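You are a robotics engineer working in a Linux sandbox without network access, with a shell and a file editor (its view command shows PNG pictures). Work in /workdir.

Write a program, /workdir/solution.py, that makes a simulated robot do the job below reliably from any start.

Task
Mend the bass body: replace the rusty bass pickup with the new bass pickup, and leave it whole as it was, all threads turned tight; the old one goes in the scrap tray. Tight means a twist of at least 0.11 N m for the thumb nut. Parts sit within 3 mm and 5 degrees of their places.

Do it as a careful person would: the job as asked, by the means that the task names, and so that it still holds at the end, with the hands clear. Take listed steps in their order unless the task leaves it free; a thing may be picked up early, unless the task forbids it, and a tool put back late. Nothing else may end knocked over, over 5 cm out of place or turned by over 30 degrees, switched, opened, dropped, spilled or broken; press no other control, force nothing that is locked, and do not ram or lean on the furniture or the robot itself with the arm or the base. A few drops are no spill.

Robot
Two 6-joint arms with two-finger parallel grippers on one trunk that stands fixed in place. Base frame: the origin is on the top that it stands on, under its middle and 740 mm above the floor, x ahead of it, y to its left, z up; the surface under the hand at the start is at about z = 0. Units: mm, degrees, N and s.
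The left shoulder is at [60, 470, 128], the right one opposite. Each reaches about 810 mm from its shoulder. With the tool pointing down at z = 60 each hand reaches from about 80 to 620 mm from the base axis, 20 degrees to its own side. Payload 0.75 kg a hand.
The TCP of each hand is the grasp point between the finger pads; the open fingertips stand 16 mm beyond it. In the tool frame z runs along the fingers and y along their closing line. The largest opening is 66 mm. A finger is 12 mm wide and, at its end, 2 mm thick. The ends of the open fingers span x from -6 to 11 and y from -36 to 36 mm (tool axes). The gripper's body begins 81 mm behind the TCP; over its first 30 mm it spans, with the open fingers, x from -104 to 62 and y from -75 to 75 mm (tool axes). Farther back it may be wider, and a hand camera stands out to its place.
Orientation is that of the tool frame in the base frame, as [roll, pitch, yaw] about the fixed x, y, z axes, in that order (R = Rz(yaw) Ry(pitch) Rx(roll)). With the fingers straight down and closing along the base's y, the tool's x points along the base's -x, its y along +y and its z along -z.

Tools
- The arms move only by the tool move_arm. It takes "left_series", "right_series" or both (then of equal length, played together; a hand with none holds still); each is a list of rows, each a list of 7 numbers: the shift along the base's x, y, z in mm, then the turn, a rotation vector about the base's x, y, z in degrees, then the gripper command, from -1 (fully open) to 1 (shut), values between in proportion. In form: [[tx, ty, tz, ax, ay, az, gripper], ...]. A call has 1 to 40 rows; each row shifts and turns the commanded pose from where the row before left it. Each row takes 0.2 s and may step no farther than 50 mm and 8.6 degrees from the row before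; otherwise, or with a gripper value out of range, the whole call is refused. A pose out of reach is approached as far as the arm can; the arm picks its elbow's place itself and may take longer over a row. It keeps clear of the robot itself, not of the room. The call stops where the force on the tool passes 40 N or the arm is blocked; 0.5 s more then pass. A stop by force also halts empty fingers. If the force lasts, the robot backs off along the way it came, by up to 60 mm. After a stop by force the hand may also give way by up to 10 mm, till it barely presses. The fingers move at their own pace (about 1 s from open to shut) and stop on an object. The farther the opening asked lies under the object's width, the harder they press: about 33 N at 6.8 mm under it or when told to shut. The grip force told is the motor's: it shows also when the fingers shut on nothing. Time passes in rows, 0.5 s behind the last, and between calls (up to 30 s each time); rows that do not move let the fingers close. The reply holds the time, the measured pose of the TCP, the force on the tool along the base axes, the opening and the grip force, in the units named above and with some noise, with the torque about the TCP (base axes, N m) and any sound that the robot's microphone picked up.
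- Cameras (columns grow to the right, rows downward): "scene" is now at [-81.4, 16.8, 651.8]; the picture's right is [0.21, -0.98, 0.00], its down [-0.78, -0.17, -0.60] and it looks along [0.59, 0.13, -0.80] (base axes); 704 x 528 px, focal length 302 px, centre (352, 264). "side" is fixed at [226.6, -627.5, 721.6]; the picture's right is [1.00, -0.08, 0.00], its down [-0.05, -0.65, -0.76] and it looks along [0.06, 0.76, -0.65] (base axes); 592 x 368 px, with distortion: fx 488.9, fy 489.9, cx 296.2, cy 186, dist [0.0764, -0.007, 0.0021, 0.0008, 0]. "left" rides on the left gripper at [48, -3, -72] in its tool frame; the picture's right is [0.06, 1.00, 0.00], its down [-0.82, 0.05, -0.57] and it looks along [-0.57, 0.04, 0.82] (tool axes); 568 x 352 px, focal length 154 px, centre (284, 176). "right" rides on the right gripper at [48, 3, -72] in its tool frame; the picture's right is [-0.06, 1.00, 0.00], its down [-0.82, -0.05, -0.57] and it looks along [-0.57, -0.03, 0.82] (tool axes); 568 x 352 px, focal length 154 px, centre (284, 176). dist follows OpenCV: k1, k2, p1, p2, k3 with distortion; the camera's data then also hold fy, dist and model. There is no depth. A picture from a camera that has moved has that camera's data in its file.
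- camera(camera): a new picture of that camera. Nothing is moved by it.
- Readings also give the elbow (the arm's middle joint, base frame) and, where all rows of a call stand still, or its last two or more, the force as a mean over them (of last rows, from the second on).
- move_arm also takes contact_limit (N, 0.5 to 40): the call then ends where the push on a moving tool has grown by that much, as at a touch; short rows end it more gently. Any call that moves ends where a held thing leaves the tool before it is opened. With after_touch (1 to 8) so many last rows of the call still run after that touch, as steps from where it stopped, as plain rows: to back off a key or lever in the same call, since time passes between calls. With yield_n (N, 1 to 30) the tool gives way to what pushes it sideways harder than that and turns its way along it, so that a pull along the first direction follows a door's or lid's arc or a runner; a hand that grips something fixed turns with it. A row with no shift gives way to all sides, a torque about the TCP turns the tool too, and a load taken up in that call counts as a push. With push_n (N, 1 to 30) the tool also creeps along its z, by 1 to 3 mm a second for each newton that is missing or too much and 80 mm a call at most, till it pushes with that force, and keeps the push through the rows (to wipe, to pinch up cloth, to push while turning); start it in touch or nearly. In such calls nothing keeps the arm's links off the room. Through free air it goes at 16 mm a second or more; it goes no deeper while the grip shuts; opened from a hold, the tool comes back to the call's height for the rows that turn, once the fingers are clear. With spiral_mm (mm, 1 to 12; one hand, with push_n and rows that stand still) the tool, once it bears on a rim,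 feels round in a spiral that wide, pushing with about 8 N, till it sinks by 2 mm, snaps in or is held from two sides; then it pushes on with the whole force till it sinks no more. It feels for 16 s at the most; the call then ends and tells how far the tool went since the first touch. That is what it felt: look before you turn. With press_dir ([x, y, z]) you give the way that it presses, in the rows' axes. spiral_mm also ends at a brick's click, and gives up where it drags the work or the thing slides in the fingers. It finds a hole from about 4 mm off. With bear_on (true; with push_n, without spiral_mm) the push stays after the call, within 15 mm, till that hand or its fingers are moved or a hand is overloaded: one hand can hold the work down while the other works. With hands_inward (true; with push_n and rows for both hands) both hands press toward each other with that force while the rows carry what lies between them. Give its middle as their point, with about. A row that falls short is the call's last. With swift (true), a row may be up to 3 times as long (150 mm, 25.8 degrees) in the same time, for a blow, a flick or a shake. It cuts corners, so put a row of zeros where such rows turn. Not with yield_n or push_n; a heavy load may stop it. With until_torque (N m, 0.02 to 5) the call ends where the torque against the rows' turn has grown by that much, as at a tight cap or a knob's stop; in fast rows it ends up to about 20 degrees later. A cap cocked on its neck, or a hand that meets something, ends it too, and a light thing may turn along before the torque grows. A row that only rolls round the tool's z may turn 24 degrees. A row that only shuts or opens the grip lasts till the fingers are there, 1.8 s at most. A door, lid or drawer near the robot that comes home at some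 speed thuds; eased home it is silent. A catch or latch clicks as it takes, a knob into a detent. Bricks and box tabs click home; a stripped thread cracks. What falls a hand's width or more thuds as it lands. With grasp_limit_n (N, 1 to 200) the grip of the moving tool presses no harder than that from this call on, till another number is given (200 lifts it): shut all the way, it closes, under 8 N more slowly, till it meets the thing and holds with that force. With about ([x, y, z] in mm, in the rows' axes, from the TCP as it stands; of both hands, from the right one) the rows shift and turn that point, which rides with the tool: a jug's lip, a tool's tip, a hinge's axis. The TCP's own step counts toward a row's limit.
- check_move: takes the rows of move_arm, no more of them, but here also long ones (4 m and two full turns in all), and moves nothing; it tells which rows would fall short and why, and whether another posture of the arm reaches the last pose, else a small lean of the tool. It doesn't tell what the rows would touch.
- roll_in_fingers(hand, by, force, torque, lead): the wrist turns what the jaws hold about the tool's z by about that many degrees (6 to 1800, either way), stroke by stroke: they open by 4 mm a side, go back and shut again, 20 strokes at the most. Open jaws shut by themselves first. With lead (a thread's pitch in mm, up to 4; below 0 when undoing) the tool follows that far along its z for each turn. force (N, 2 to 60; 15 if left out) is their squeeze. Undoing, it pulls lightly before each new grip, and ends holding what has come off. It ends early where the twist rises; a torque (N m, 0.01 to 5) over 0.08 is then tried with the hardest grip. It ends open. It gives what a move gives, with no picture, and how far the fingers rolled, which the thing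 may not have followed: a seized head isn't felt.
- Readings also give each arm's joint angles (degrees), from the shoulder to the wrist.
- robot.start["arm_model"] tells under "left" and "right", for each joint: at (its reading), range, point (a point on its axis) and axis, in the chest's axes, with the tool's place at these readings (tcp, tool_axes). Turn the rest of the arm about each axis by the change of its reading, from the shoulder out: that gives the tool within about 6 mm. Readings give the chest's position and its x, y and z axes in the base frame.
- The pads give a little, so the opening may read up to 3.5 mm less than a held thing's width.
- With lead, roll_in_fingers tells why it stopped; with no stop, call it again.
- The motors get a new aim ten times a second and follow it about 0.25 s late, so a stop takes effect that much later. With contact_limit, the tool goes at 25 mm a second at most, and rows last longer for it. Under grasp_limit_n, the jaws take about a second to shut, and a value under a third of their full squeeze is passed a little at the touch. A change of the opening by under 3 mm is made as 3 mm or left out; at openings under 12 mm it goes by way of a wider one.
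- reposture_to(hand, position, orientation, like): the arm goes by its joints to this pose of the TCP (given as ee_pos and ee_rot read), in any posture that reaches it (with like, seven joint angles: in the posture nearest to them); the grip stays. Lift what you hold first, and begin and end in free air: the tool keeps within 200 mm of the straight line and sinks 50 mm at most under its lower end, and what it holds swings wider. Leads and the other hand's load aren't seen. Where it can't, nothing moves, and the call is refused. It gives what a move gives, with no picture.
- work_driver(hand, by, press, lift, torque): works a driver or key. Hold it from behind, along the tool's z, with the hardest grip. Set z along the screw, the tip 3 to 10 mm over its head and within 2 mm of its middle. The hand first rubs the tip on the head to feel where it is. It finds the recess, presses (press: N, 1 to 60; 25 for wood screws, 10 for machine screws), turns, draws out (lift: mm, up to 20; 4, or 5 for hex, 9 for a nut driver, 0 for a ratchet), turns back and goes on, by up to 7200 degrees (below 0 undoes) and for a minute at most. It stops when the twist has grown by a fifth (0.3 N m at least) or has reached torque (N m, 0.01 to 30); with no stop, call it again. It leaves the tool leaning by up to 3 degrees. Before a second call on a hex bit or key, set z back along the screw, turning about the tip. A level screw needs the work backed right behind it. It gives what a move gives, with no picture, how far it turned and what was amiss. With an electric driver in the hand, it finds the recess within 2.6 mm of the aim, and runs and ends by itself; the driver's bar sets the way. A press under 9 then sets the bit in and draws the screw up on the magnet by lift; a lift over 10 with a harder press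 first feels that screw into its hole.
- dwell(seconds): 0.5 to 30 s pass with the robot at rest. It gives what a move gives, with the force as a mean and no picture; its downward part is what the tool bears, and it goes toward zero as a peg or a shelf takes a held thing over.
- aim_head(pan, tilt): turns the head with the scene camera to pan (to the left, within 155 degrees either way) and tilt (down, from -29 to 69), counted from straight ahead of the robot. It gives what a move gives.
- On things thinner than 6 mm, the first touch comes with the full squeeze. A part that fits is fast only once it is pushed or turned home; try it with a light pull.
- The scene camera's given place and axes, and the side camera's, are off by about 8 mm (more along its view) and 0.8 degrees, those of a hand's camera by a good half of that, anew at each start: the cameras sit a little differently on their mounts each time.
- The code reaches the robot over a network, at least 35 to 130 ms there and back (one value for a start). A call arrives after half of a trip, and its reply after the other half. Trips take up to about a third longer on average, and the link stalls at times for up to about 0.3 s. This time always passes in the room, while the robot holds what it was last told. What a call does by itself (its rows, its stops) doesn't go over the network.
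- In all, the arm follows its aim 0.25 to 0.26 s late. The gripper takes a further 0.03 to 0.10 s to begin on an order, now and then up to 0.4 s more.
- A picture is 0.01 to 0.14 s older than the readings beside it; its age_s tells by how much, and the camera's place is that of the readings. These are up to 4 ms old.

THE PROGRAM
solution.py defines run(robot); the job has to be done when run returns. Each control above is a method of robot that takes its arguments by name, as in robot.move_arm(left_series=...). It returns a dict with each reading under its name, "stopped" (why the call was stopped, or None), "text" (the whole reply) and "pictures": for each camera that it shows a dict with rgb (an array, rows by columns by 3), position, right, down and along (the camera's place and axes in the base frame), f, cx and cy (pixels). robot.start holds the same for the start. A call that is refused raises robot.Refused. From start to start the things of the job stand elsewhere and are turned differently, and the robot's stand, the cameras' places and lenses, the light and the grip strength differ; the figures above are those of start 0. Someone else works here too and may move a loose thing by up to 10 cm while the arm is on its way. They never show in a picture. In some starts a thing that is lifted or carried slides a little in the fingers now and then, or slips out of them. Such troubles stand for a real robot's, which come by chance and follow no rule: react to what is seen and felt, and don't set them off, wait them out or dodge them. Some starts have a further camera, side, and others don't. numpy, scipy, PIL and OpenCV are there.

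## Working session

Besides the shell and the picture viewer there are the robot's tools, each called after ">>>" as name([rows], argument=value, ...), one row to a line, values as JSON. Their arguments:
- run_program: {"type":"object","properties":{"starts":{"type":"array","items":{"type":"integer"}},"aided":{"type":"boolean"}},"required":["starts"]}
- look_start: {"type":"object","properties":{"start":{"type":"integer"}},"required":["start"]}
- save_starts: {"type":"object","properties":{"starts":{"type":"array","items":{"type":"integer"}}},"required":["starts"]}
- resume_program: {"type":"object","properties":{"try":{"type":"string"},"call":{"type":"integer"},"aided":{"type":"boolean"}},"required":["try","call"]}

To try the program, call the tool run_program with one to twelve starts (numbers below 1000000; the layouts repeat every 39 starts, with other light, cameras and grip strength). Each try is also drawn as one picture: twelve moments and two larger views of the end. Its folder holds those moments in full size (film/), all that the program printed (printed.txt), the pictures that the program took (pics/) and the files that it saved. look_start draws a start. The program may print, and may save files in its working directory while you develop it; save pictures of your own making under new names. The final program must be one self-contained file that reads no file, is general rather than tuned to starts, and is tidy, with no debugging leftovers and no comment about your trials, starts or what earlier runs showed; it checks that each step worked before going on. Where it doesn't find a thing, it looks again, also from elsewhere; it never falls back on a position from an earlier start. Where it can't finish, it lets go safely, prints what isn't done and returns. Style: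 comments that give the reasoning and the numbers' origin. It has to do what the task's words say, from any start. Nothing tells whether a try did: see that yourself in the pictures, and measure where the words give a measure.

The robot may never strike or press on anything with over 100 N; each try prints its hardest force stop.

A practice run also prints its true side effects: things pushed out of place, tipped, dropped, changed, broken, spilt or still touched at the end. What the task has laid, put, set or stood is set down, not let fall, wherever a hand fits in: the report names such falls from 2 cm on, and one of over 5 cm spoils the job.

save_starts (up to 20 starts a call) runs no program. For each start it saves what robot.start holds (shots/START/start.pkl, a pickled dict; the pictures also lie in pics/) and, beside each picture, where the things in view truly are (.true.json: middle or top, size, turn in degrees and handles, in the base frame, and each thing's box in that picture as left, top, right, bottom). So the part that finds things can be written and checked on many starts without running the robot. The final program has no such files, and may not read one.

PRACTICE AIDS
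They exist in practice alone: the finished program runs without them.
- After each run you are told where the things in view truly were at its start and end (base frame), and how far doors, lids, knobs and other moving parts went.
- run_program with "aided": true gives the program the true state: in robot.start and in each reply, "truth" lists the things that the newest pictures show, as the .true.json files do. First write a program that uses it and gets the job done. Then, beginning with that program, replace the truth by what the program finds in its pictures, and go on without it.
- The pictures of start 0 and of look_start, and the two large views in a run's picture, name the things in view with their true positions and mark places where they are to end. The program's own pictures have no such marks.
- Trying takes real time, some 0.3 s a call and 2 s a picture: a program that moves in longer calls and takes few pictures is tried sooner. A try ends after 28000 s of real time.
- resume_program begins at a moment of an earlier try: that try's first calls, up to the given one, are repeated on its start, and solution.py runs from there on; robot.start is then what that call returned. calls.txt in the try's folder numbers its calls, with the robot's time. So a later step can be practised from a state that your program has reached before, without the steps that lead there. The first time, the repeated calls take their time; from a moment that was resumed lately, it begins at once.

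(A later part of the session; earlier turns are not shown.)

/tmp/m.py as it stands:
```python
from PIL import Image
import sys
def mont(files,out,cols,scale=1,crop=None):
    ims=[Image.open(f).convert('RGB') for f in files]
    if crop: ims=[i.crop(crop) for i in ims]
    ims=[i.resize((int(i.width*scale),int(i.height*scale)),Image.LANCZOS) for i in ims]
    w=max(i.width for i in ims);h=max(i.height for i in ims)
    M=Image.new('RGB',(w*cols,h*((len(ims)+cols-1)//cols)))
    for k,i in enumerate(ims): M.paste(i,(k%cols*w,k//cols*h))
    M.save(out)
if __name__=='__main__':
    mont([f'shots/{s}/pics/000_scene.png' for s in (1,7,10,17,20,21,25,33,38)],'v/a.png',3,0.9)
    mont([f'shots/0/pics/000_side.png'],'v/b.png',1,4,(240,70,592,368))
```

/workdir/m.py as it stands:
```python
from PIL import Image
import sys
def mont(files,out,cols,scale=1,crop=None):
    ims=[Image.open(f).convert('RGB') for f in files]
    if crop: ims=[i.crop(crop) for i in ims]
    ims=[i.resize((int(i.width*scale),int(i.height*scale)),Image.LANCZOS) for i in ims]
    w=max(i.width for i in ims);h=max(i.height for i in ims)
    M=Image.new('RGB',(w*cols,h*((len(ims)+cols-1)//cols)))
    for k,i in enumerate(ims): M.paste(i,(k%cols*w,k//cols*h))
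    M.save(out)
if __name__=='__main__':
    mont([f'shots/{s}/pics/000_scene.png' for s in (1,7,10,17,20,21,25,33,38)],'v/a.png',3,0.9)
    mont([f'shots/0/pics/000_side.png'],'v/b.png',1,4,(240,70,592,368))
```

View /workdir/v/a.png

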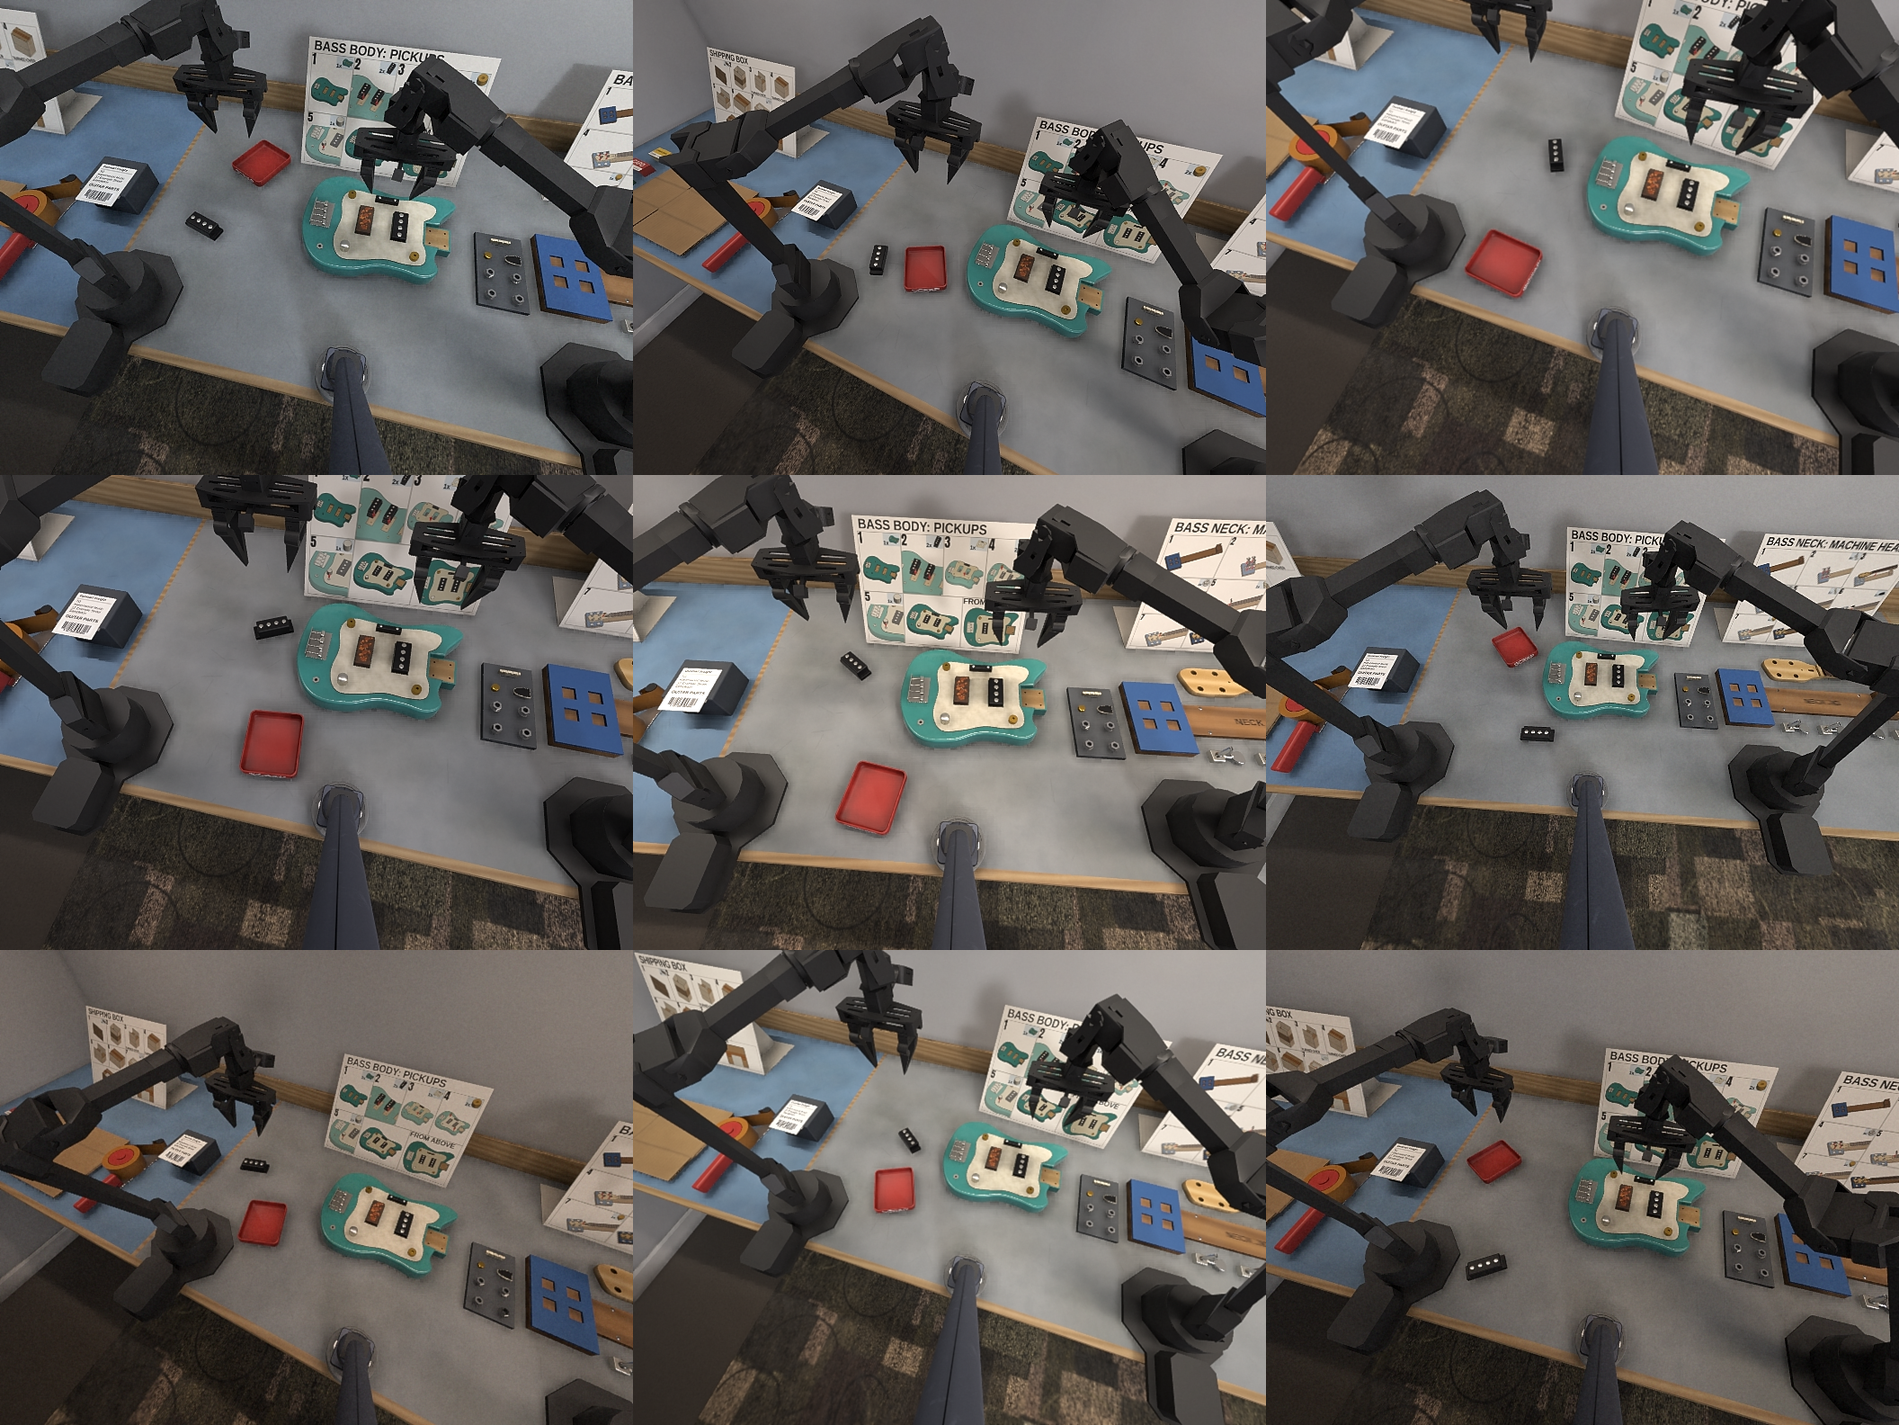

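View /workdir/v/b.png

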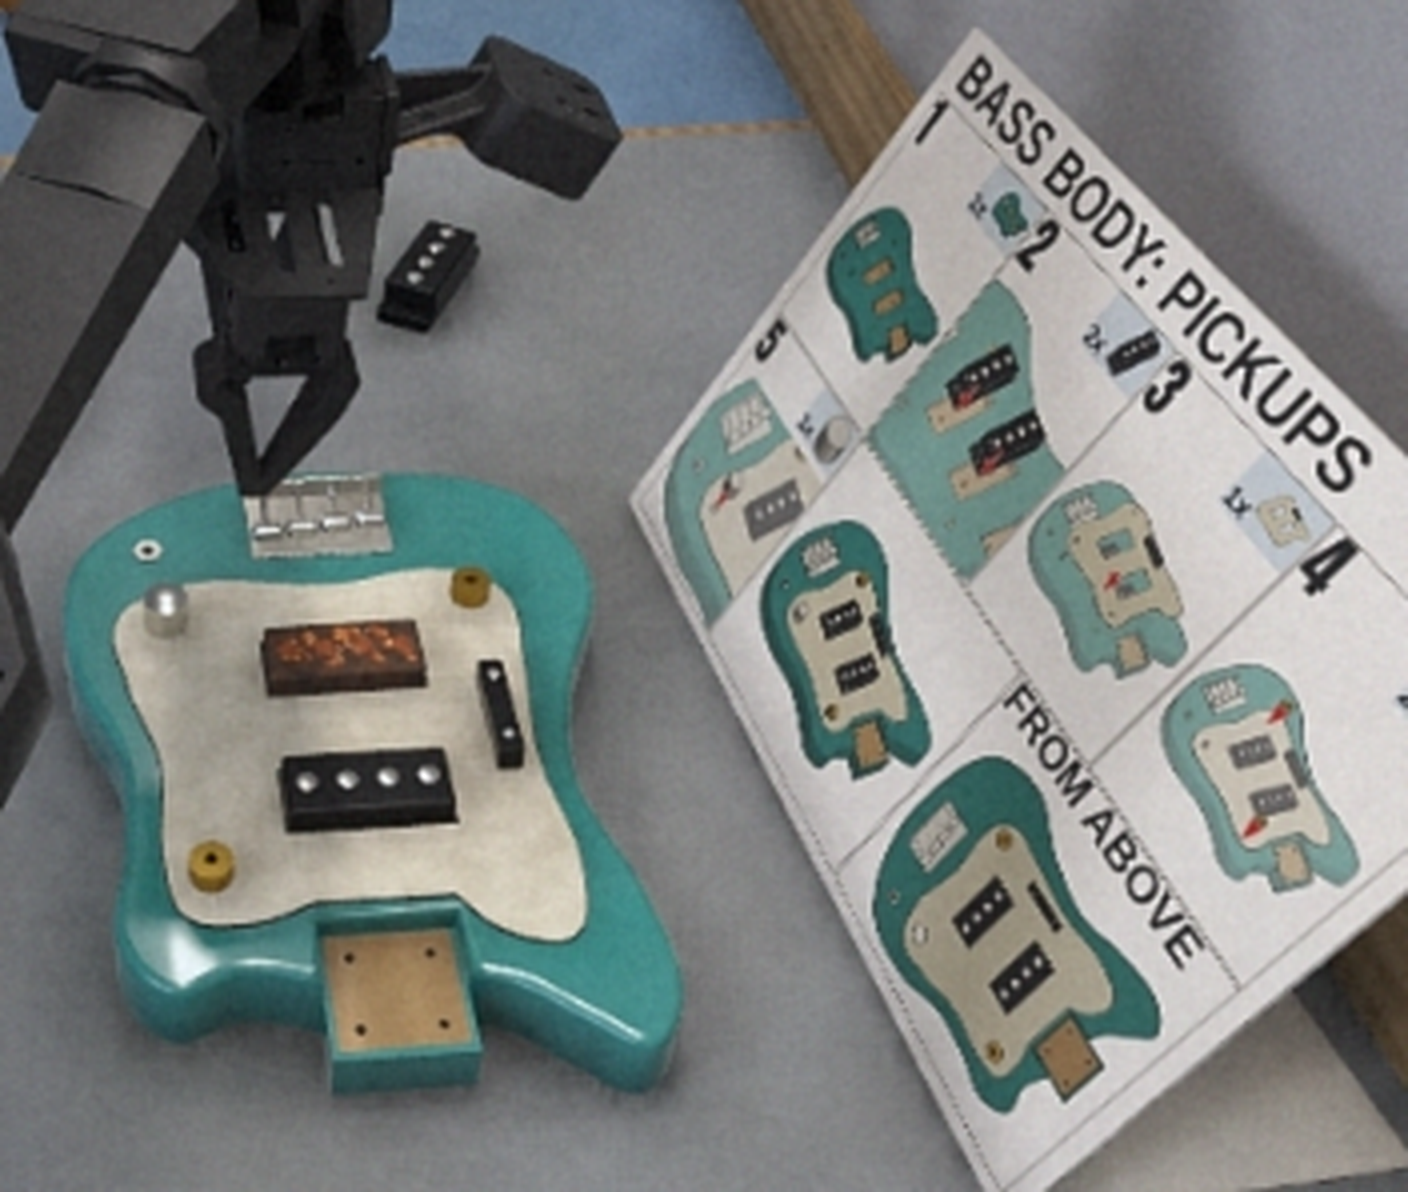

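```bash
cd /workdir
python3 - <<'E'
import pickle
for s in range(0,39,3):
    d=pickle.load(open(f'/workdir/shots/{s}/start.pkl','rb'))
    print(s,d['head pan, tilt'],[(k,p['rgb'].shape,p['f'],p['cx'],p['cy'],p.get('dist')) for k,p in d['pictures'].items() if k!='side'])
print(d['pictures']['left'].keys())
E
cat > solution.py <<'E'
import numpy as np, pickle, os
from scipy.spatial.transform import Rotation as Rot
LOG=[]
def run(robot):
    print(os.getcwd(), os.path.exists('/workdir/m.py'))
    st={'r':robot.start}
    print(robot.start.get('truth'))
    def show(tag,r,h):
        print(tag,r['t'],r[h+'_ee_pos'],r[h+'_ee_rot'],r[h+'_ft_force'],r[h+'_wrist_torque'],r[h+'_finger_gap'],r['stopped'],list(r.get('pictures',{})))
    def mv(h,rows,tag='',**k):
        r=robot.move_arm(**{h+'_series':rows},**k); LOG.append((tag,h,rows,r)); show(tag,r,h); return r
    def cam(h):
        r=robot.camera(camera=h); LOG.append(('cam',h,None,r)); return r
    r=mv('left',[[0,0,0,0,0,0,-1]],'zero'); print(r['text'])
    mv('left',[[0,0,0,0,0,0,-1]],'zero')
    mv('right',[[0,-40,0,0,0,0,-1]]*5,'away')
    r=cam('scene'); print(r['text'])
    mv('left',[[0,-30,-20,0,0,0,-1]]*6,'over')
    mv('left',[[0,0,0,0,0,0,-1]],'zero')
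    cam('left')
    for ax in range(3):
        for sg in (1,-1):
            for i in range(6):
                row=[0,0,0,0,0,0,-1]; row[ax]=sg*1.0
                mv('left',[row],f'step{ax}{sg}')
    pickle.dump(LOG,open('log.pkl','wb'))
E
```

```text
0 [12.1, 53.0] [('scene', (528, 704, 3), 302.5, 352.0, 264.0, None), ('right', (352, 568, 3), 154.2, 284.0, 176.0, None), ('left', (352, 568, 3), 154.2, 284.0, 176.0, None)]
3 [28.2, 60.1] [('scene', (528, 704, 3), 302.1, 352.0, 264.0, None), ('right', (352, 568, 3), 154.2, 284.0, 176.0, None), ('left', (352, 568, 3), 154.2, 284.0, 176.0, None)]
6 [7.6, 62.4] [('scene', (528, 704, 3), 312.2, 352.0, 264.0, None), ('right', (352, 568, 3), 154.2, 284.0, 176.0, None), ('left', (352, 568, 3), 154.2, 284.0, 176.0, None)]
9 [21.0, 53.8] [('scene', (528, 704, 3), 307.5, 352.0, 264.0, None), ('right', (352, 568, 3), 154.2, 284.0, 176.0, None), ('left', (352, 568, 3), 154.2, 284.0, 176.0, None)]
12 [6.8, 58.4] [('scene', (528, 704, 3), 317.5, 352.0, 264.0, None), ('right', (352, 568, 3), 154.2, 284.0, 176.0, None), ('left', (352, 568, 3), 154.2, 284.0, 176.0, None)]
15 [6.6, 48.0] [('scene', (528, 704, 3), 336.0, 352.0, 264.0, None), ('right', (352, 568, 3), 154.2, 284.0, 176.0, None), ('left', (352, 568, 3), 154.2, 284.0, 176.0, None)]
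18 [-0.3, 61.1] [('scene', (528, 704, 3), 316.1, 352.0, 264.0, None), ('right', (352, 568, 3), 154.2, 284.0, 176.0, None), ('left', (352, 568, 3), 154.2, 284.0, 176.0, None)]
21 [4.6, 63.8] [('scene', (528, 704, 3), 275.0, 352.0, 264.0, None), ('right', (352, 568, 3), 154.2, 284.0, 176.0, None), ('left', (352, 568, 3), 154.2, 284.0, 176.0, None)]
24 [30.2, 52.5] [('scene', (528, 704, 3), 263.6, 352.0, 264.0, None), ('right', (352, 568, 3), 154.2, 284.0, 176.0, None), ('left', (352, 568, 3), 154.2, 284.0, 176.0, None)]
27 [12.5, 52.6] [('scene', (528, 704, 3), 273.5, 352.0, 264.0, None), ('right', (352, 568, 3), 154.2, 284.0, 176.0, None), ('left', (352, 568, 3), 154.2, 284.0, 176.0, None)]
30 [29.3, 52.1] [('scene', (528, 704, 3), 286.7, 352.0, 264.0, None), ('right', (352, 568, 3), 154.2, 284.0, 176.0, None), ('left', (352, 568, 3), 154.2, 284.0, 176.0, None)]
33 [17.3, 62.3] [('scene', (528, 704, 3), 274.7, 352.0, 264.0, None), ('right', (352, 568, 3), 154.2, 284.0, 176.0, None), ('left', (352, 568, 3), 154.2, 284.0, 176.0, None)]
36 [14.3, 58.6] [('scene', (528, 704, 3), 297.7, 352.0, 264.0, None), ('right', (352, 568, 3), 154.2, 284.0, 176.0, None), ('left', (352, 568, 3), 154.2, 284.0, 176.0, None)]
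dict_keys(['position', 'right', 'down', 'along', 'f', 'cx', 'cy', 'age_s', 'rgb'])
```

>>> run_program(starts=[0], aided=true)

```text
start 0: the program ran to its end; ended at 32 s after 43 calls; force stops 0; side effects: none; picture: runs/003_start0/film.png
truly, at the start (base frame, mm): bass pickguard middle [326.0, -40.0, 49.0], turned -90.0 degrees; bass pickup middle [335.0, -70.0, 42.0], turned -90.0 degrees; bass pickup middle [438.0, 366.0, 14.0], turned -31.0 degrees; thumb nut middle [403.0, 51.0, 48.0], turned -90.0 degrees; thumb nut middle [263.0, -107.0, 48.0], turned -90.0 degrees; volume knob middle [253.0, 43.0, 53.0], turned -90.0 degrees; rusty bass pickup middle [335.0, 10.0, 42.0], turned -90.0 degrees; scrap tray top [145.0, 277.0, 4.0], turned 159.0 degrees; bass body middle [336.0, -22.0, 27.0], turned -90.0 degrees; scrap tray middle [145.0, 277.0, 12.0], turned 159.0 degrees; bushing nut middle [275.0, -275.0, 20.0], turned -90.0 degrees; bushing nut middle [225.0, -275.0, 20.0], turned -90.0 degrees; string retainer middle [321.0, -275.0, 14.0], turned -180.0 degrees; parts board middle [295.0, -305.0, 10.0], turned -90.0 degrees; string nut middle [365.0, -305.0, 18.0], turned 0.0 degrees; bushing nut middle [275.0, -330.0, 20.0], turned -90.0 degrees
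truly, at the end (base frame, mm): bass pickguard middle [326.0, -40.0, 49.0], turned -90.0 degrees; bass pickup middle [335.0, -70.0, 42.0], turned -90.0 degrees; bass pickup middle [438.0, 366.0, 14.0], turned -31.0 degrees; thumb nut middle [403.0, 51.0, 48.0], turned -90.0 degrees; thumb nut middle [263.0, -107.0, 48.0], turned -90.0 degrees; volume knob middle [253.0, 43.0, 53.0], turned -90.0 degrees; rusty bass pickup middle [335.0, 10.0, 42.0], turned -90.0 degrees; scrap tray top [145.0, 277.0, 4.0], turned 159.0 degrees; bass body middle [336.0, -22.0, 27.0], turned -90.0 degrees; bushing nut middle [275.0, -275.0, 20.0], turned -90.0 degrees; bushing nut middle [225.0, -275.0, 20.0], turned -90.0 degrees; string retainer middle [321.0, -275.0, 14.0], turned -180.0 degrees; bushing nut middle [275.0, -330.0, 20.0], turned -90.0 degrees; bushing nut middle [225.0, -330.0, 20.0], turned -90.0 degrees; truss rod cover middle [321.0, -328.0, 17.0], turned -90.0 degrees; parts board middle [295.0, -305.0, 10.0], turned -90.0 degrees
17.3, 137.2] [178.9, -0.5, 179.9] [1.7, -3.7, 0.8] [0.07, 0.05, -0.01] 66.0 None []
step11 16.0 [294.7, 18.4, 134.4] [178.7, -0.6, 179.9] [2.7, -4.4, 0.0] [0.1, 0.02, 0.0] 66.0 None []
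step11 16.7 [294.6, 18.4, 134.4] [178.7, -0.6, 179.9] [2.3, -4.7, 1.3] [0.07, 0.05, 0.0] 66.0 None []
step11 17.5 [294.3, 18.9, 133.1] [178.5, -0.7, 179.9] [2.6, -5.1, 1.3] [0.06, -0.01, -0.01] 66.0 None []
step11 18.2 [293.9, 19.8, 130.8] [178.3, -0.8, 179.9] [3.8, -6.5, 0.8] [0.09, 0.04, 0.0] 66.0 None []
step11 18.9 [293.2, 21.0, 128.9] [178.1, -0.9, 179.9] [2.7, -6.8, -0.1] [0.07, 0.04, 0.02] 66.0 None []
step1-1 19.7 [293.2, 21.1, 129.0] [178.1, -0.9, 179.9] [1.1, -2.9, -0.6] [0.0, 0.06, -0.03] 66.0 None []
step1-1 20.4 [293.5, 21.0, 129.5] [178.2, -0.9, 179.9] [-1.2, 1.1, -1.6] [-0.04, -0.08, 0.0] 66.0 None []
step1-1 21.1 [293.5, 21.0, 129.8] [178.2, -0.9, 179.9] [0.1, 0.5, -2.1] [-0.07, -0.04, -0.02] 66.0 None []
step1-1 21.9 [294.1, 19.7, 133.2] [178.6, -0.7, 179.9] [-1.1, 1.6, -2.6] [-0.06, -0.03, -0.02] 66.0 None []
step1-1 22.6 [294.7, 18.7, 136.0] [178.8, -0.6, 179.9] [-1.7, 3.5, -2.6] [-0.12, -0.04, 0.0] 66.0 None []
step1-1 23.4 [294.8, 17.5, 139.0] [179.1, -0.5, 179.9] [-2.6, 5.0, -2.0] [-0.06, -0.05, -0.01] 66.0 None []
step21 24.1 [294.8, 17.5, 139.1] [179.1, -0.5, 179.9] [-1.6, 4.0, -1.6] [-0.1, -0.07, -0.03] 66.0 None []
step21 24.9 [294.7, 17.8, 140.1] [179.1, -0.5, 179.9] [-2.5, 4.8, -0.8] [-0.06, -0.05, -0.01] 66.0 None []
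step21 25.6 [294.8, 17.6, 141.5] [179.0, -0.5, 179.9] [-2.0, 4.0, -1.1] [-0.06, -0.03, -0.03] 66.0 None []
step21 26.3 [294.7, 17.8, 142.0] [179.0, -0.5, 179.9] [-2.5, 4.4, -1.9] [-0.09, -0.04, -0.07] 66.0 None []
step21 27.1 [294.8, 17.4, 143.5] [179.1, -0.5, 179.9] [-1.1, 3.6, -1.7] [-0.11, -0.08, 0.03] 66.0 None []
step21 27.8 [295.0, 17.0, 145.6] [179.2, -0.4, 179.9] [-2.7, 4.6, -1.0] [-0.1, -0.04, 0.02] 66.0 None []
step2-1 28.6 [295.0, 16.9, 145.6] [179.2, -0.4, 179.9] [-0.1, 0.6, 0.5] [0.06, -0.01, 0.01] 66.0 None []
step2-1 29.3 [295.4, 16.4, 145.4] [179.3, -0.3, 179.9] [0.1, 0.0, 1.3] [0.09, -0.01, 0.0] 66.0 None []
step2-1 30.0 [295.5, 16.1, 145.3] [179.4, -0.3, 179.9] [0.4, 0.0, 1.1] [0.12, 0.06, 0.01] 66.0 None []
step2-1 30.8 [295.4, 16.0, 143.2] [179.3, -0.3, 179.9] [1.4, -1.4, 0.9] [0.09, 0.05, -0.06] 66.0 None []
step2-1 31.5 [295.4, 15.9, 143.0] [179.4, -0.3, 179.9] [0.2, -0.5, 1.2] [0.09, 0.03, 0.0] 66.0 None []
step2-1 32.2 [295.1, 16.1, 141.0] [179.3, -0.3, 179.9] [1.5, -2.0, 1.5] [0.09, 0.01, -0.01] 66.0 None []
```

```bash
cd /workdir && ls -R runs/003_start0 | head -40; cut -c1-220 runs/003_start0/printed.txt | head -60; head -5 runs/003_start0/calls.txt | cut -c1-200
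```

```text
runs/003_start0:
calls.txt
film
film.png
log.pkl
pics
printed.txt
solution.py

runs/003_start0/film:
00_0s.png
01_3s.png
02_3s.png
03_9s.png
04_14s.png
05_14s.png
06_19s.png
07_19s.png
08_24s.png
09_29s.png
10_29s.png
11_32s.png

runs/003_start0/pics:
000_left.json
000_left.png
000_right.json
000_right.png
000_scene.json
000_scene.png
000_side.json
000_side.png
004_scene.json
004_scene.png
007_left.json
007_left.png
/workdir/runs/003_start0 True
[{'name': 'bass pickguard', 'centre': [326.0, -40.0, 49.0], 'size': [224.0, 197.0, 18.0], 'yaw': -90.0, 'tilt': 0, 'foot_top_z': [40.0, 58.0]}, {'name': 'bass pickup', 'centre': [335.0, -70.0, 42.0], 'size': [34.0, 92.0,
zero 0.8 [294.9, 194.6, 262.6] [179.4, -0.6, 179.8] [0.0, -0.2, 0.4] [0.0, -0.01, -0.04] 66.0 None []
t: 0.8
left_ee_pos: [294.9, 194.6, 262.6]
left_ee_rot: [179.4, -0.6, 179.8]
left_ft_force: [0.0, -0.2, 0.4]
left_mean force: [0.38, 0.29, 0.09]
left_wrist_torque: [0.0, -0.01, -0.04]
left_finger_gap: 66.0
left_gripper_force: 0.1
left_joint angles: [49.5, 1.4, 0.0, 81.7, 0.0, 97.8, 49.3]
left_elbow: [103.9, 419.0, 426.1]
right_ee_pos: [281.3, -64.0, 268.4]
right_ee_rot: [-179.3, -0.4, -179.8]
right_ft_force: [2.3, 3.1, 3.0]
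right_mean force: [1.68, 2.66, 2.19]
right_wrist_torque: [-0.09, 0.05, -0.04]
right_finger_gap: 66.0
right_gripper_force: 0.0
right_joint angles: [61.4, 24.8, 0.0, 47.2, 0.0, 108.8, 61.1]
right_elbow: [146.0, -311.9, 375.0]
left joints allow a turn about the tool's z of: [220.0, -120.0]
chest position: [0.0, 0.0, 127.9]
chest axes: [[1.0, 0.0, 0.0], [0.0, 1.0, 0.0], [0.0, 0.0, 1.0]]
head pan, tilt: [12.1, 53.0]
zero 1.5 [294.9, 194.6, 262.6] [179.4, -0.6, 179.8] [0.2, 0.4, 0.8] [0.05, 0.03, -0.01] 66.0 None []
away 3.0 [280.7, -263.2, 272.2] [-179.5, -0.4, -179.9] [2.1, 2.0, 2.6] [-0.04, 0.06, -0.02] 66.0 None []
taken
over 4.8 [292.0, 17.4, 142.0] [179.2, -0.3, 179.7] [-2.7, 4.9, -1.9] [-0.05, -0.08, -0.02] 66.0 None []
zero 5.6 [292.8, 16.3, 142.0] [179.3, -0.3, 179.7] [-2.8, 5.1, -1.3] [-0.05, -0.07, -0.06] 66.0 None []
step01 6.4 [292.8, 16.2, 142.0] [179.3, -0.3, 179.7] [-2.1, 3.8, -0.7] [-0.07, -0.07, 0.03] 66.0 None []
step01 7.1 [293.6, 16.6, 141.8] [179.3, -0.3, 179.8] [-2.2, 3.7, 0.0] [-0.02, 0.01, 0.01] 66.0 None []
step01 7.8 [294.5, 17.1, 141.8] [179.3, -0.3, 179.8] [-1.7, 4.1, -1.5] [-0.04, -0.05, -0.05] 66.0 None []
step01 8.6 [295.7, 16.3, 140.9] [179.3, -0.3, 179.8] [-2.6, 6.3, -1.0] [-0.07, -0.05, 0.02] 66.0 None []
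step01 9.3 [296.7, 17.0, 141.0] [179.3, -0.3, 179.8] [-2.4, 4.4, -0.7] [-0.07, -0.06, 0.03] 66.0 None []
step01 10.1 [297.4, 17.3, 141.4] [179.3, -0.3, 179.8] [-2.4, 4.1, -0.9] [-0.06, -0.05, 0.02] 66.0 None []
step0-1 10.8 [297.5, 17.2, 141.4] [179.3, -0.3, 179.8] [-1.1, 4.6, -0.5] [-0.01, -0.03, 0.01] 66.0 None []
step0-1 11.5 [297.5, 17.2, 141.4] [179.3, -0.3, 179.8] [-1.5, 1.8, -0.9] [0.05, 0.01, 0.01] 66.0 None []
step0-1 12.3 [297.5, 17.1, 141.3] [179.3, -0.3, 179.9] [-0.3, 1.1, 0.6] [0.1, 0.04, -0.03] 66.0 None []
step0-1 13.0 [297.4, 17.1, 141.2] [179.3, -0.3, 179.9] [-0.2, 0.4, 0.9] [0.07, 0.04, 0.01] 66.0 None []
step0-1 13.8 [296.6, 16.4, 141.1] [179.3, -0.3, 179.9] [-0.2, -0.9, 1.2] [0.09, 0.05, -0.04] 66.0 None []
step0-1 14.5 [296.1, 16.4, 139.5] [179.2, -0.4, 179.9] [2.5, -2.7, 2.6] [0.08, 0.03, -0.02] 66.0 None []
step11 15.2 [295.1, 17.3, 137.2] [178.9, -0.5, 179.9] [1.7, -3.7, 0.8] [0.07, 0.05, -0.01] 66.0 None []
step11 16.0 [294.7, 18.4, 134.4] [178.7, -0.6, 179.9] [2.7, -4.4, 0.0] [0.1, 0.02, 0.0] 66.0 None []
step11 16.7 [294.6, 18.4, 134.4] [178.7, -0.6, 179.9] [2.3, -4.7, 1.3] [0.07, 0.05, 0.0] 66.0 None []
step11 17.5 [294.3, 18.9, 133.1] [178.5, -0.7, 179.9] [2.6, -5.1, 1.3] [0.06, -0.01, -0.01] 66.0 None []
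step11 18.2 [293.9, 19.8, 130.8] [178.3, -0.8, 179.9] [3.8, -6.5, 0.8] [0.09, 0.04, 0.0] 66.0 None []
step11 18.9 [293.2, 21.0, 128.9] [178.1, -0.9, 179.9] [2.7, -6.8, -0.1] [0.07, 0.04, 0.02] 66.0 None []
step1-1 19.7 [293.2, 21.1, 129.0] [178.1, -0.9, 179.9] [1.1, -2.9, -0.6] [0.0, 0.06, -0.03] 66.0 None []
step1-1 20.4 [293.5, 21.0, 129.5] [178.2, -0.9, 179.9] [-1.2, 1.1, -1.6] [-0.04, -0.08, 0.0] 66.0 None []
step1-1 21.1 [293.5, 21.0, 129.8] [178.2, -0.9, 179.9] [0.1, 0.5, -2.1] [-0.07, -0.04, -0.02] 66.0 None []
step1-1 21.9 [294.1, 19.7, 133.2] [178.6, -0.7, 179.9] [-1.1, 1.6, -2.6] [-0.06, -0.03, -0.02] 66.0 None []
step1-1 22.6 [294.7, 18.7, 136.0] [178.8, -0.6, 179.9] [-1.7, 3.5, -2.6] [-0.12, -0.04, 0.0] 66.0 None []
step1-1 23.4 [294.8, 17.5, 139.0] [179.1, -0.5, 179.9] [-2.6, 5.0, -2.0] [-0.06, -0.05, -0.01] 66.0 None []
step21 24.1 [294.8, 17.5, 139.1] [179.1, -0.5, 179.9] [-1.6, 4.0, -1.6] [-0.1, -0.07, -0.03] 66.0 None []
step21 24.9 [294.7, 17.8, 140.1] [179.1, -0.5, 179.9] [-2.5, 4.8, -0.8] [-0.06, -0.05, -0.01] 66.0 None []
step21 25.6 [294.8, 17.6, 141.5] [179.0, -0.5, 179.9] [-2.0, 4.0, -1.1] [-0.06, -0.03, -0.03] 66.0 None []
step21 26.3 [294.7, 17.8, 142.0] [179.0, -0.5, 179.9] [-2.5, 4.4, -1.9] [-0.09, -0.04, -0.07] 66.0 None []
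step21 27.1 [294.8, 17.4, 143.5] [179.1, -0.5, 179.9] [-1.1, 3.6, -1.7] [-0.11, -0.08, 0.03] 66.0 None []
1 0.8 s move_arm
2 1.5 s move_arm
3 3.0 s move_arm
4 3.1 s camera
5 4.8 s move_arm
```

```bash
cd /workdir && cat > kin.py <<'E'
import numpy as np
from scipy.spatial.transform import Rotation as Rot
J=[0,1,3,4,5,6]
def pose(p,rpy):
    T=np.eye(4);T[:3,:3]=Rot.from_euler('xyz',rpy,degrees=True).as_matrix();T[:3,3]=p;return T
class Kin:
    def __init__(s,start,h):
        m=start['arm_model'][h]
        C=np.array(start['chest axes']).T; c=np.array(start['chest position'])
        s.q0=np.array(m['at'])[J]; s.pt=np.array(m['point'])[J]@C.T+c; a=np.array(m['axis'])[J]@C.T
        s.ax=a/np.linalg.norm(a,axis=1)[:,None]; s.rng=np.array(m['range'])[J]
        s.T0=np.eye(4); s.T0[:3,:3]=Rot.from_matrix(C@np.array(m['tool_axes']).T).as_matrix(); s.T0[:3,3]=C@m['tcp']+c
    def fk(s,q,jac=False):
        T=np.eye(4);A=[];P=[]
        Rs=Rot.from_rotvec(s.ax*np.radians(q-s.q0)[:,None]).as_matrix()
        for i in range(6):
            A.append(T[:3,:3]@s.ax[i]);P.append(T[:3,:3]@s.pt[i]+T[:3,3])
            E=np.eye(4);E[:3,:3]=Rs[i];E[:3,3]=s.pt[i]-Rs[i]@s.pt[i];T=T@E
        T=T@s.T0
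        if not jac: return T
        A=np.array(A);P=np.array(P)
        return T,np.vstack([np.cross(A,T[:3,3]-P).T*np.pi/180,A.T])
    def ik(s,T,q):
        q=np.array(q,float)
        for i in range(30):
            F,Jm=s.fk(q,True)
            e=np.r_[T[:3,3]-F[:3,3],Rot.from_matrix(T[:3,:3]@F[:3,:3].T).as_rotvec(degrees=True)]
            d=np.linalg.lstsq(Jm,e,rcond=None)[0]; q+=d*min(1,15/np.abs(d).max()) if np.abs(d).max()>0 else 0
            if np.abs(d).max()<1e-4:break
        return q
E
cat > /tmp/b.py <<'E'
import pickle,sys; sys.path.insert(0,'/workdir')
from kin import *
np.set_printoptions(precision=2,suppress=True,linewidth=200)
st=pickle.load(open('shots/0/start.pkl','rb'));L=pickle.load(open('runs/003_start0/log.pkl','rb'))
k=Kin(st,'left');C=pose(st['left_ee_pos'],st['left_ee_rot'])
for tag,h,rows,r in L:
    if h!='left' or rows is None: continue
    C[:3,3]+=np.sum(rows,0)[:3]
    q=np.array(r['left_joint angles'])[J]; T,Jm=k.fk(q,True)
    qm=k.ik(pose(r['left_ee_pos'],r['left_ee_rot']),q); qc=k.ik(C,q)
    tau=Jm[:3].T@np.array(r['left_ft_force'])*180/np.pi/1000+Jm[3:].T@r['left_wrist_torque']
    print(tag,qm,qc-qm,tau)
print([ (k,v) for k,v in L[6][3].items() if k not in('pictures','truth')])
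E
python3 /tmp/b.py; python3 -c "
from m import *
mont(['runs/003_start0/pics/007_left.png'],'v/a.png',1,2.5)"
```

```text
zero [49.49  1.44 81.68  0.1  97.76 49.25] [ 0.04 -0.04  0.03 -0.08 -0.05  0.03] [ 0.09 -0.13 -0.15  0.02 -0.04 -0.04]
zero [49.49  1.44 81.68  0.1  97.76 49.25] [ 0.04 -0.04  0.03 -0.08 -0.05  0.03] [-0.14 -0.26 -0.15 -0.09  0.09 -0.01]
over [62.89 32.54 58.81 -0.06 89.52 62.54] [-0.25  0.9  -1.68  0.27  0.69 -0.15] [ 0.11  0.81  1.64 -0.01  1.03 -0.02]
zero [62.85 32.81 58.36 -0.01 89.62 62.5 ] [-0.21  0.64 -1.23  0.22  0.59 -0.11] [ 0.15  0.51  1.51 -0.01  1.08 -0.06]
step01 [62.85 32.83 58.32 -0.01 89.63 62.51] [-0.31  0.74 -1.39  0.22  0.66 -0.21] [ 0.04  0.2   1.01 -0.    0.77  0.03]
step01 [62.75 32.83 58.35 -0.01 89.6  62.5 ] [-0.31  0.85 -1.64  0.22  0.79 -0.31] [ 0.13 -0.07  0.87  0.07  0.84  0.01]
step01 [62.64 32.82 58.37 -0.01 89.59 62.39] [-0.29  0.98 -1.86  0.22  0.88 -0.29] [-0.14  0.65  1.3  -0.1   0.82 -0.05]
step01 [62.56 33.15 57.98 -0.02 89.65 62.31] [-0.31  0.78 -1.68  0.22  0.91 -0.31] [-0.32  0.34  1.61 -0.13  1.27  0.02]
step01 [62.42 33.11 58.03 -0.02 89.64 62.18] [-0.28  0.94 -1.95  0.22  1.01 -0.28] [ 0.01  0.2   1.15 -0.    0.91  0.03]
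step01 [62.34 33.12 57.93 -0.02 89.73 62.09] [-0.29  1.05 -2.06  0.22  1.01 -0.29] [0.1  0.32 1.16 0.03 0.87 0.02]
step0-1 [62.34 33.16 57.87 -0.02 89.75 62.09] [-0.19  0.9  -1.79  0.22  0.9  -0.19] [-0.61  0.17  1.07 -0.25  0.89  0.01]
step0-1 [62.34 33.16 57.87 -0.02 89.75 62.09] [-0.09  0.77 -1.57  0.22  0.81 -0.09] [0.24 0.48 0.79 0.08 0.5  0.01]
step0-1 [62.34 33.18 57.85 -0.02 89.75 62.19] [ 0.    0.63 -1.34  0.22  0.72 -0.1 ] [-0.1  -0.21  0.16 -0.06  0.33 -0.03]
step0-1 [62.35 33.17 57.89 -0.02 89.72 62.2 ] [ 0.09  0.52 -1.17  0.22  0.66 -0.01] [-0.01 -0.39 -0.1   0.    0.17  0.01]
step0-1 [62.46 33.24 57.8  -0.02 89.75 62.32] [ 0.08  0.33 -0.87  0.22  0.55 -0.03] [ 0.34 -0.5  -0.4   0.12 -0.03 -0.04]
step0-1 [62.5  33.31 57.98  0.03 89.63 62.35] [ 0.14  0.14 -0.85  0.18  0.58  0.04] [-0.48 -1.2  -1.42 -0.2  -0.62 -0.02]
step11 [62.57 33.28 58.47 -0.02 89.48 62.42] [ 0.02 -0.06 -0.95  0.23  0.57 -0.08] [ 0.11 -0.29 -1.    0.05 -0.72 -0.01]
step11 [62.55 33.21 59.13 -0.03 89.11 62.4 ] [-0.02 -0.22 -1.21  0.23  0.77 -0.12] [-0.19  0.13 -0.99 -0.1  -0.93  0.  ]
step11 [62.56 33.2  59.15 -0.03 89.1  62.41] [-0.08 -0.44 -0.85  0.23  0.62 -0.18] [ 0.06 -0.55 -1.41  0.04 -0.95 -0.  ]
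step11 [62.57 33.26 59.3  -0.03 89.12 62.42] [-0.14 -0.73 -0.6   0.24  0.44 -0.23] [ 0.03 -0.58 -1.55 -0.03 -1.09 -0.01]
step11 [62.56 33.24 59.78 -0.03 88.88 62.41] [-0.18 -0.93 -0.7   0.24  0.52 -0.28] [-0.19 -0.28 -1.76 -0.08 -1.4  -0.  ]
step11 [62.57 33.11 60.36 -0.04 88.65 62.41] [-0.24 -1.03 -0.9   0.24  0.6  -0.34] [ 0.35  0.14 -1.47  0.15 -1.37  0.02]
step1-1 [62.57 33.09 60.38 -0.04 88.65 62.41] [-0.19 -0.78 -1.31  0.24  0.75 -0.28] [ 0.21  0.33 -0.47  0.12 -0.59 -0.03]
step1-1 [62.53 33.06 60.33  0.01 88.64 62.37] [-0.09 -0.53 -1.64  0.2   0.92 -0.18] [0.28 0.73 0.73 0.06 0.22 0.  ]
step1-1 [62.53 33.06 60.28  0.01 88.69 62.37] [-0.04 -0.3  -1.97  0.2   1.02 -0.13] [-0.14  0.98  0.62 -0.07 -0.02 -0.02]
step1-1 [62.53 32.98 59.76  0.02 88.85 62.38] [ 0.01  0.01 -1.84  0.19  1.03 -0.09] [ 0.14  1.24  1.11  0.05  0.3  -0.02]
step1-1 [62.52 33.05 59.1   0.02 89.21 62.37] [ 0.07  0.17 -1.58  0.19  0.83 -0.03] [-0.05  1.17  1.46 -0.    0.64 -0.  ]
step1-1 [62.55 33.03 58.56  0.07 89.47 62.4 ] [ 0.09  0.42 -1.43  0.14  0.74 -0.01] [ 0.01  0.88  1.69 -0.02  1.04 -0.01]
step21 [62.55 33.03 58.54  0.07 89.49 62.4 ] [ 0.09  0.42 -1.6   0.14  0.91 -0.01] [-0.18  0.64  1.24 -0.1   0.73 -0.03]
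step21 [62.55 32.94 58.5   0.07 89.61 62.4 ] [ 0.09  0.5  -1.74  0.14  0.97 -0.01] [ 0.02  0.26  1.28 -0.01  1.   -0.01]
step21 [62.57 33.07 58.01  0.02 90.06 62.42] [ 0.07  0.37 -1.44  0.18  0.72 -0.02] [-0.    0.43  1.18 -0.01  0.82 -0.03]
step21 [62.57 33.01 58.02  0.02 90.11 62.42] [ 0.07  0.43 -1.64  0.18  0.86 -0.02] [ 0.17  0.8   1.5   0.04  0.91 -0.07]
step21 [62.56 33.03 57.7   0.07 90.33 62.41] [ 0.08  0.42 -1.52  0.14  0.84 -0.02] [-0.38  0.68  1.12 -0.16  0.6   0.03]
step21 [62.58 33.01 57.32  0.03 90.59 62.43] [ 0.06  0.43 -1.33  0.18  0.77 -0.03] [0.12 0.31 1.26 0.07 0.95 0.02]
step2-1 [62.58 33.04 57.28  0.03 90.6  62.43] [ 0.06  0.4  -1.1   0.18  0.56 -0.04] [-0.11 -0.22  0.02 -0.07  0.17  0.01]
step2-1 [62.58 33.08 57.24 -0.01 90.46 62.44] [ 0.06  0.36 -0.87  0.22  0.51 -0.04] [-0.05 -0.59 -0.32 -0.07  0.07  0.  ]
step2-1 [62.57 33.08 57.26  0.03 90.35 62.42] [ 0.07  0.36 -0.69  0.18  0.43 -0.03] [-0.19 -0.43 -0.23 -0.07  0.1   0.01]
step2-1 [62.6  33.18 57.5  -0.01 90.11 62.46] [ 0.03  0.26 -0.74  0.22  0.48 -0.07] [-0.25 -0.33 -0.55 -0.12 -0.27 -0.06]
step2-1 [62.59 33.12 57.63  0.03 89.94 62.44] [ 0.05  0.32 -0.69  0.18  0.46 -0.05] [ 0.03 -0.51 -0.37 -0.   -0.01  0.  ]
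step2-1 [62.63 33.13 58.   -0.01 89.65 62.48] [ 0.01  0.32 -0.87  0.22  0.56 -0.09] [-0.2  -0.65 -0.87 -0.12 -0.4  -0.01]
[('stopped', None), ('text', 'taken'), ('taken', '')]
```

View /workdir/v/a.png

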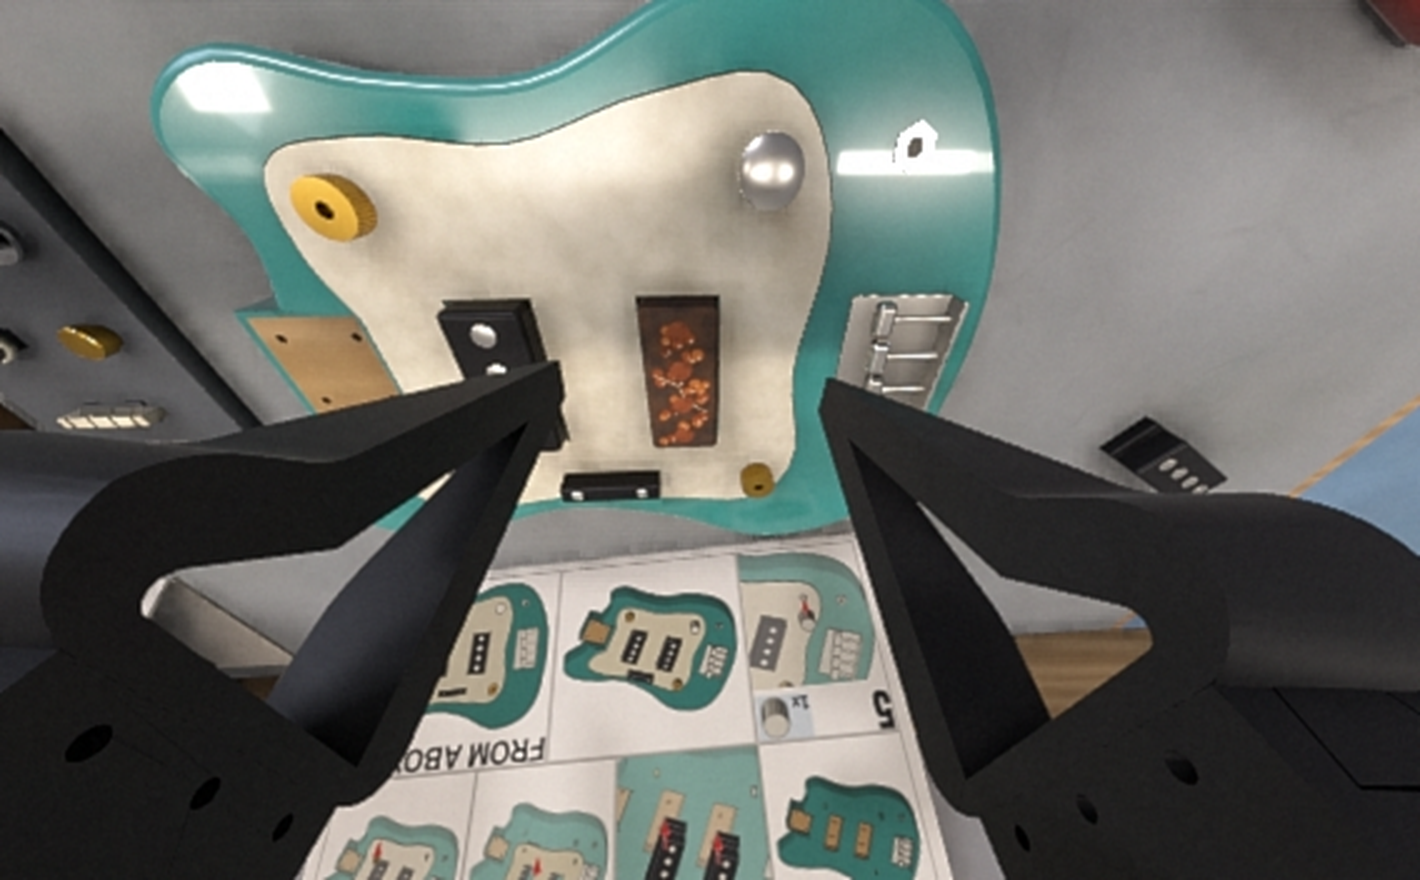

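```bash
cd /workdir
cat > dev0.py <<'E'
import numpy as np, pickle
from kin import *
R0=np.diag([-1.,1,-1])
def down(p,yaw=0,pitch=0,roll=0):
    T=np.eye(4);T[:3,:3]=Rot.from_euler('z',yaw,degrees=True).as_matrix()@R0@Rot.from_euler('yx',[pitch,roll],degrees=True).as_matrix();T[:3,3]=p;return T
class D:
    def __init__(s,robot):
        s.rb=robot;s.r=robot.start;s.C={h:s.read(h) for h in('left','right')};s.g={h:-1 for h in s.C};s.log=[]
    def read(s,h): return pose(s.r[h+'_ee_pos'],s.r[h+'_ee_rot'])
    def go(s,h,T,g=None,step=30,hold=2,**k):
        C=s.C[h];d=T[:3,3]-C[:3,3];w=Rot.from_matrix(T[:3,:3]@C[:3,:3].T).as_rotvec(degrees=True)
        n=int(max(np.linalg.norm(d)/step,np.linalg.norm(w)/7))+1
        if g is not None: s.g[h]=g
        rows=[[*map(float,d/n),*map(float,w/n),s.g[h]]]*n+[[0]*6+[s.g[h]]]*hold
        s.r=s.rb.move_arm(**{h+'_series':rows},**k);s.C[h]=T.copy()
        if s.r['stopped']: print('STOP',s.r['stopped'])
    def cam(s,h):
        p=s.rb.camera(camera=h)['pictures'][h]
        s.log.append(dict(h=h,pic=p,r={k:v for k,v in s.r.items() if k not in('pictures',)},C={k:v.copy() for k,v in s.C.items()}))
    def save(s): pickle.dump(dict(start=s.rb.start,log=s.log),open('log.pkl','wb'))
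E
cat > solution.py <<'E'
import sys; sys.path.insert(0,'/workdir')
from dev0 import *
def run(robot):
    d=D(robot)
    print(robot.check_move(left_series=[[300,-200,0,0,0,0,-1]])['text'])
    d.go('right',down([280,-330,250]))
    for h,s in(('left',1),('right',-1)):
        d.go(h,down([200,200*s,200]))
        d.go(h,down([170,150*s,110]))
        for g in(-1,-.5,0,.4,1):
            d.go(h,d.C[h],g,hold=5);d.cam(h)
        d.go(h,down([200,150*s,200]),-1)
        P=[([340,-20,170],0,25),([340,0,120],0,25),([300,0,130],0,0),([253,43*s,100],0,0),([300,0,130],-60*s,0),([330,0,130],-90*s,0),([330,0,130],-140*s,0),([320,0,140],-180*s,0),([330,0,130],-90*s,20),([300,0,130],0,0),([300,0,130],60*s,0),([330,0,130],90*s,0),([220,100*s,130],-40*s,0),([400,150*s,130],-90*s,0),([200,250*s,130],-60*s,0)]
        for p,y,t in P:
            d.go(h,down(p,y,t));d.cam(h)
        d.go(h,down([250,330*s,250]))
    d.cam('scene');d.cam('side')
    d.save()
E
```

```text
(no output)
```

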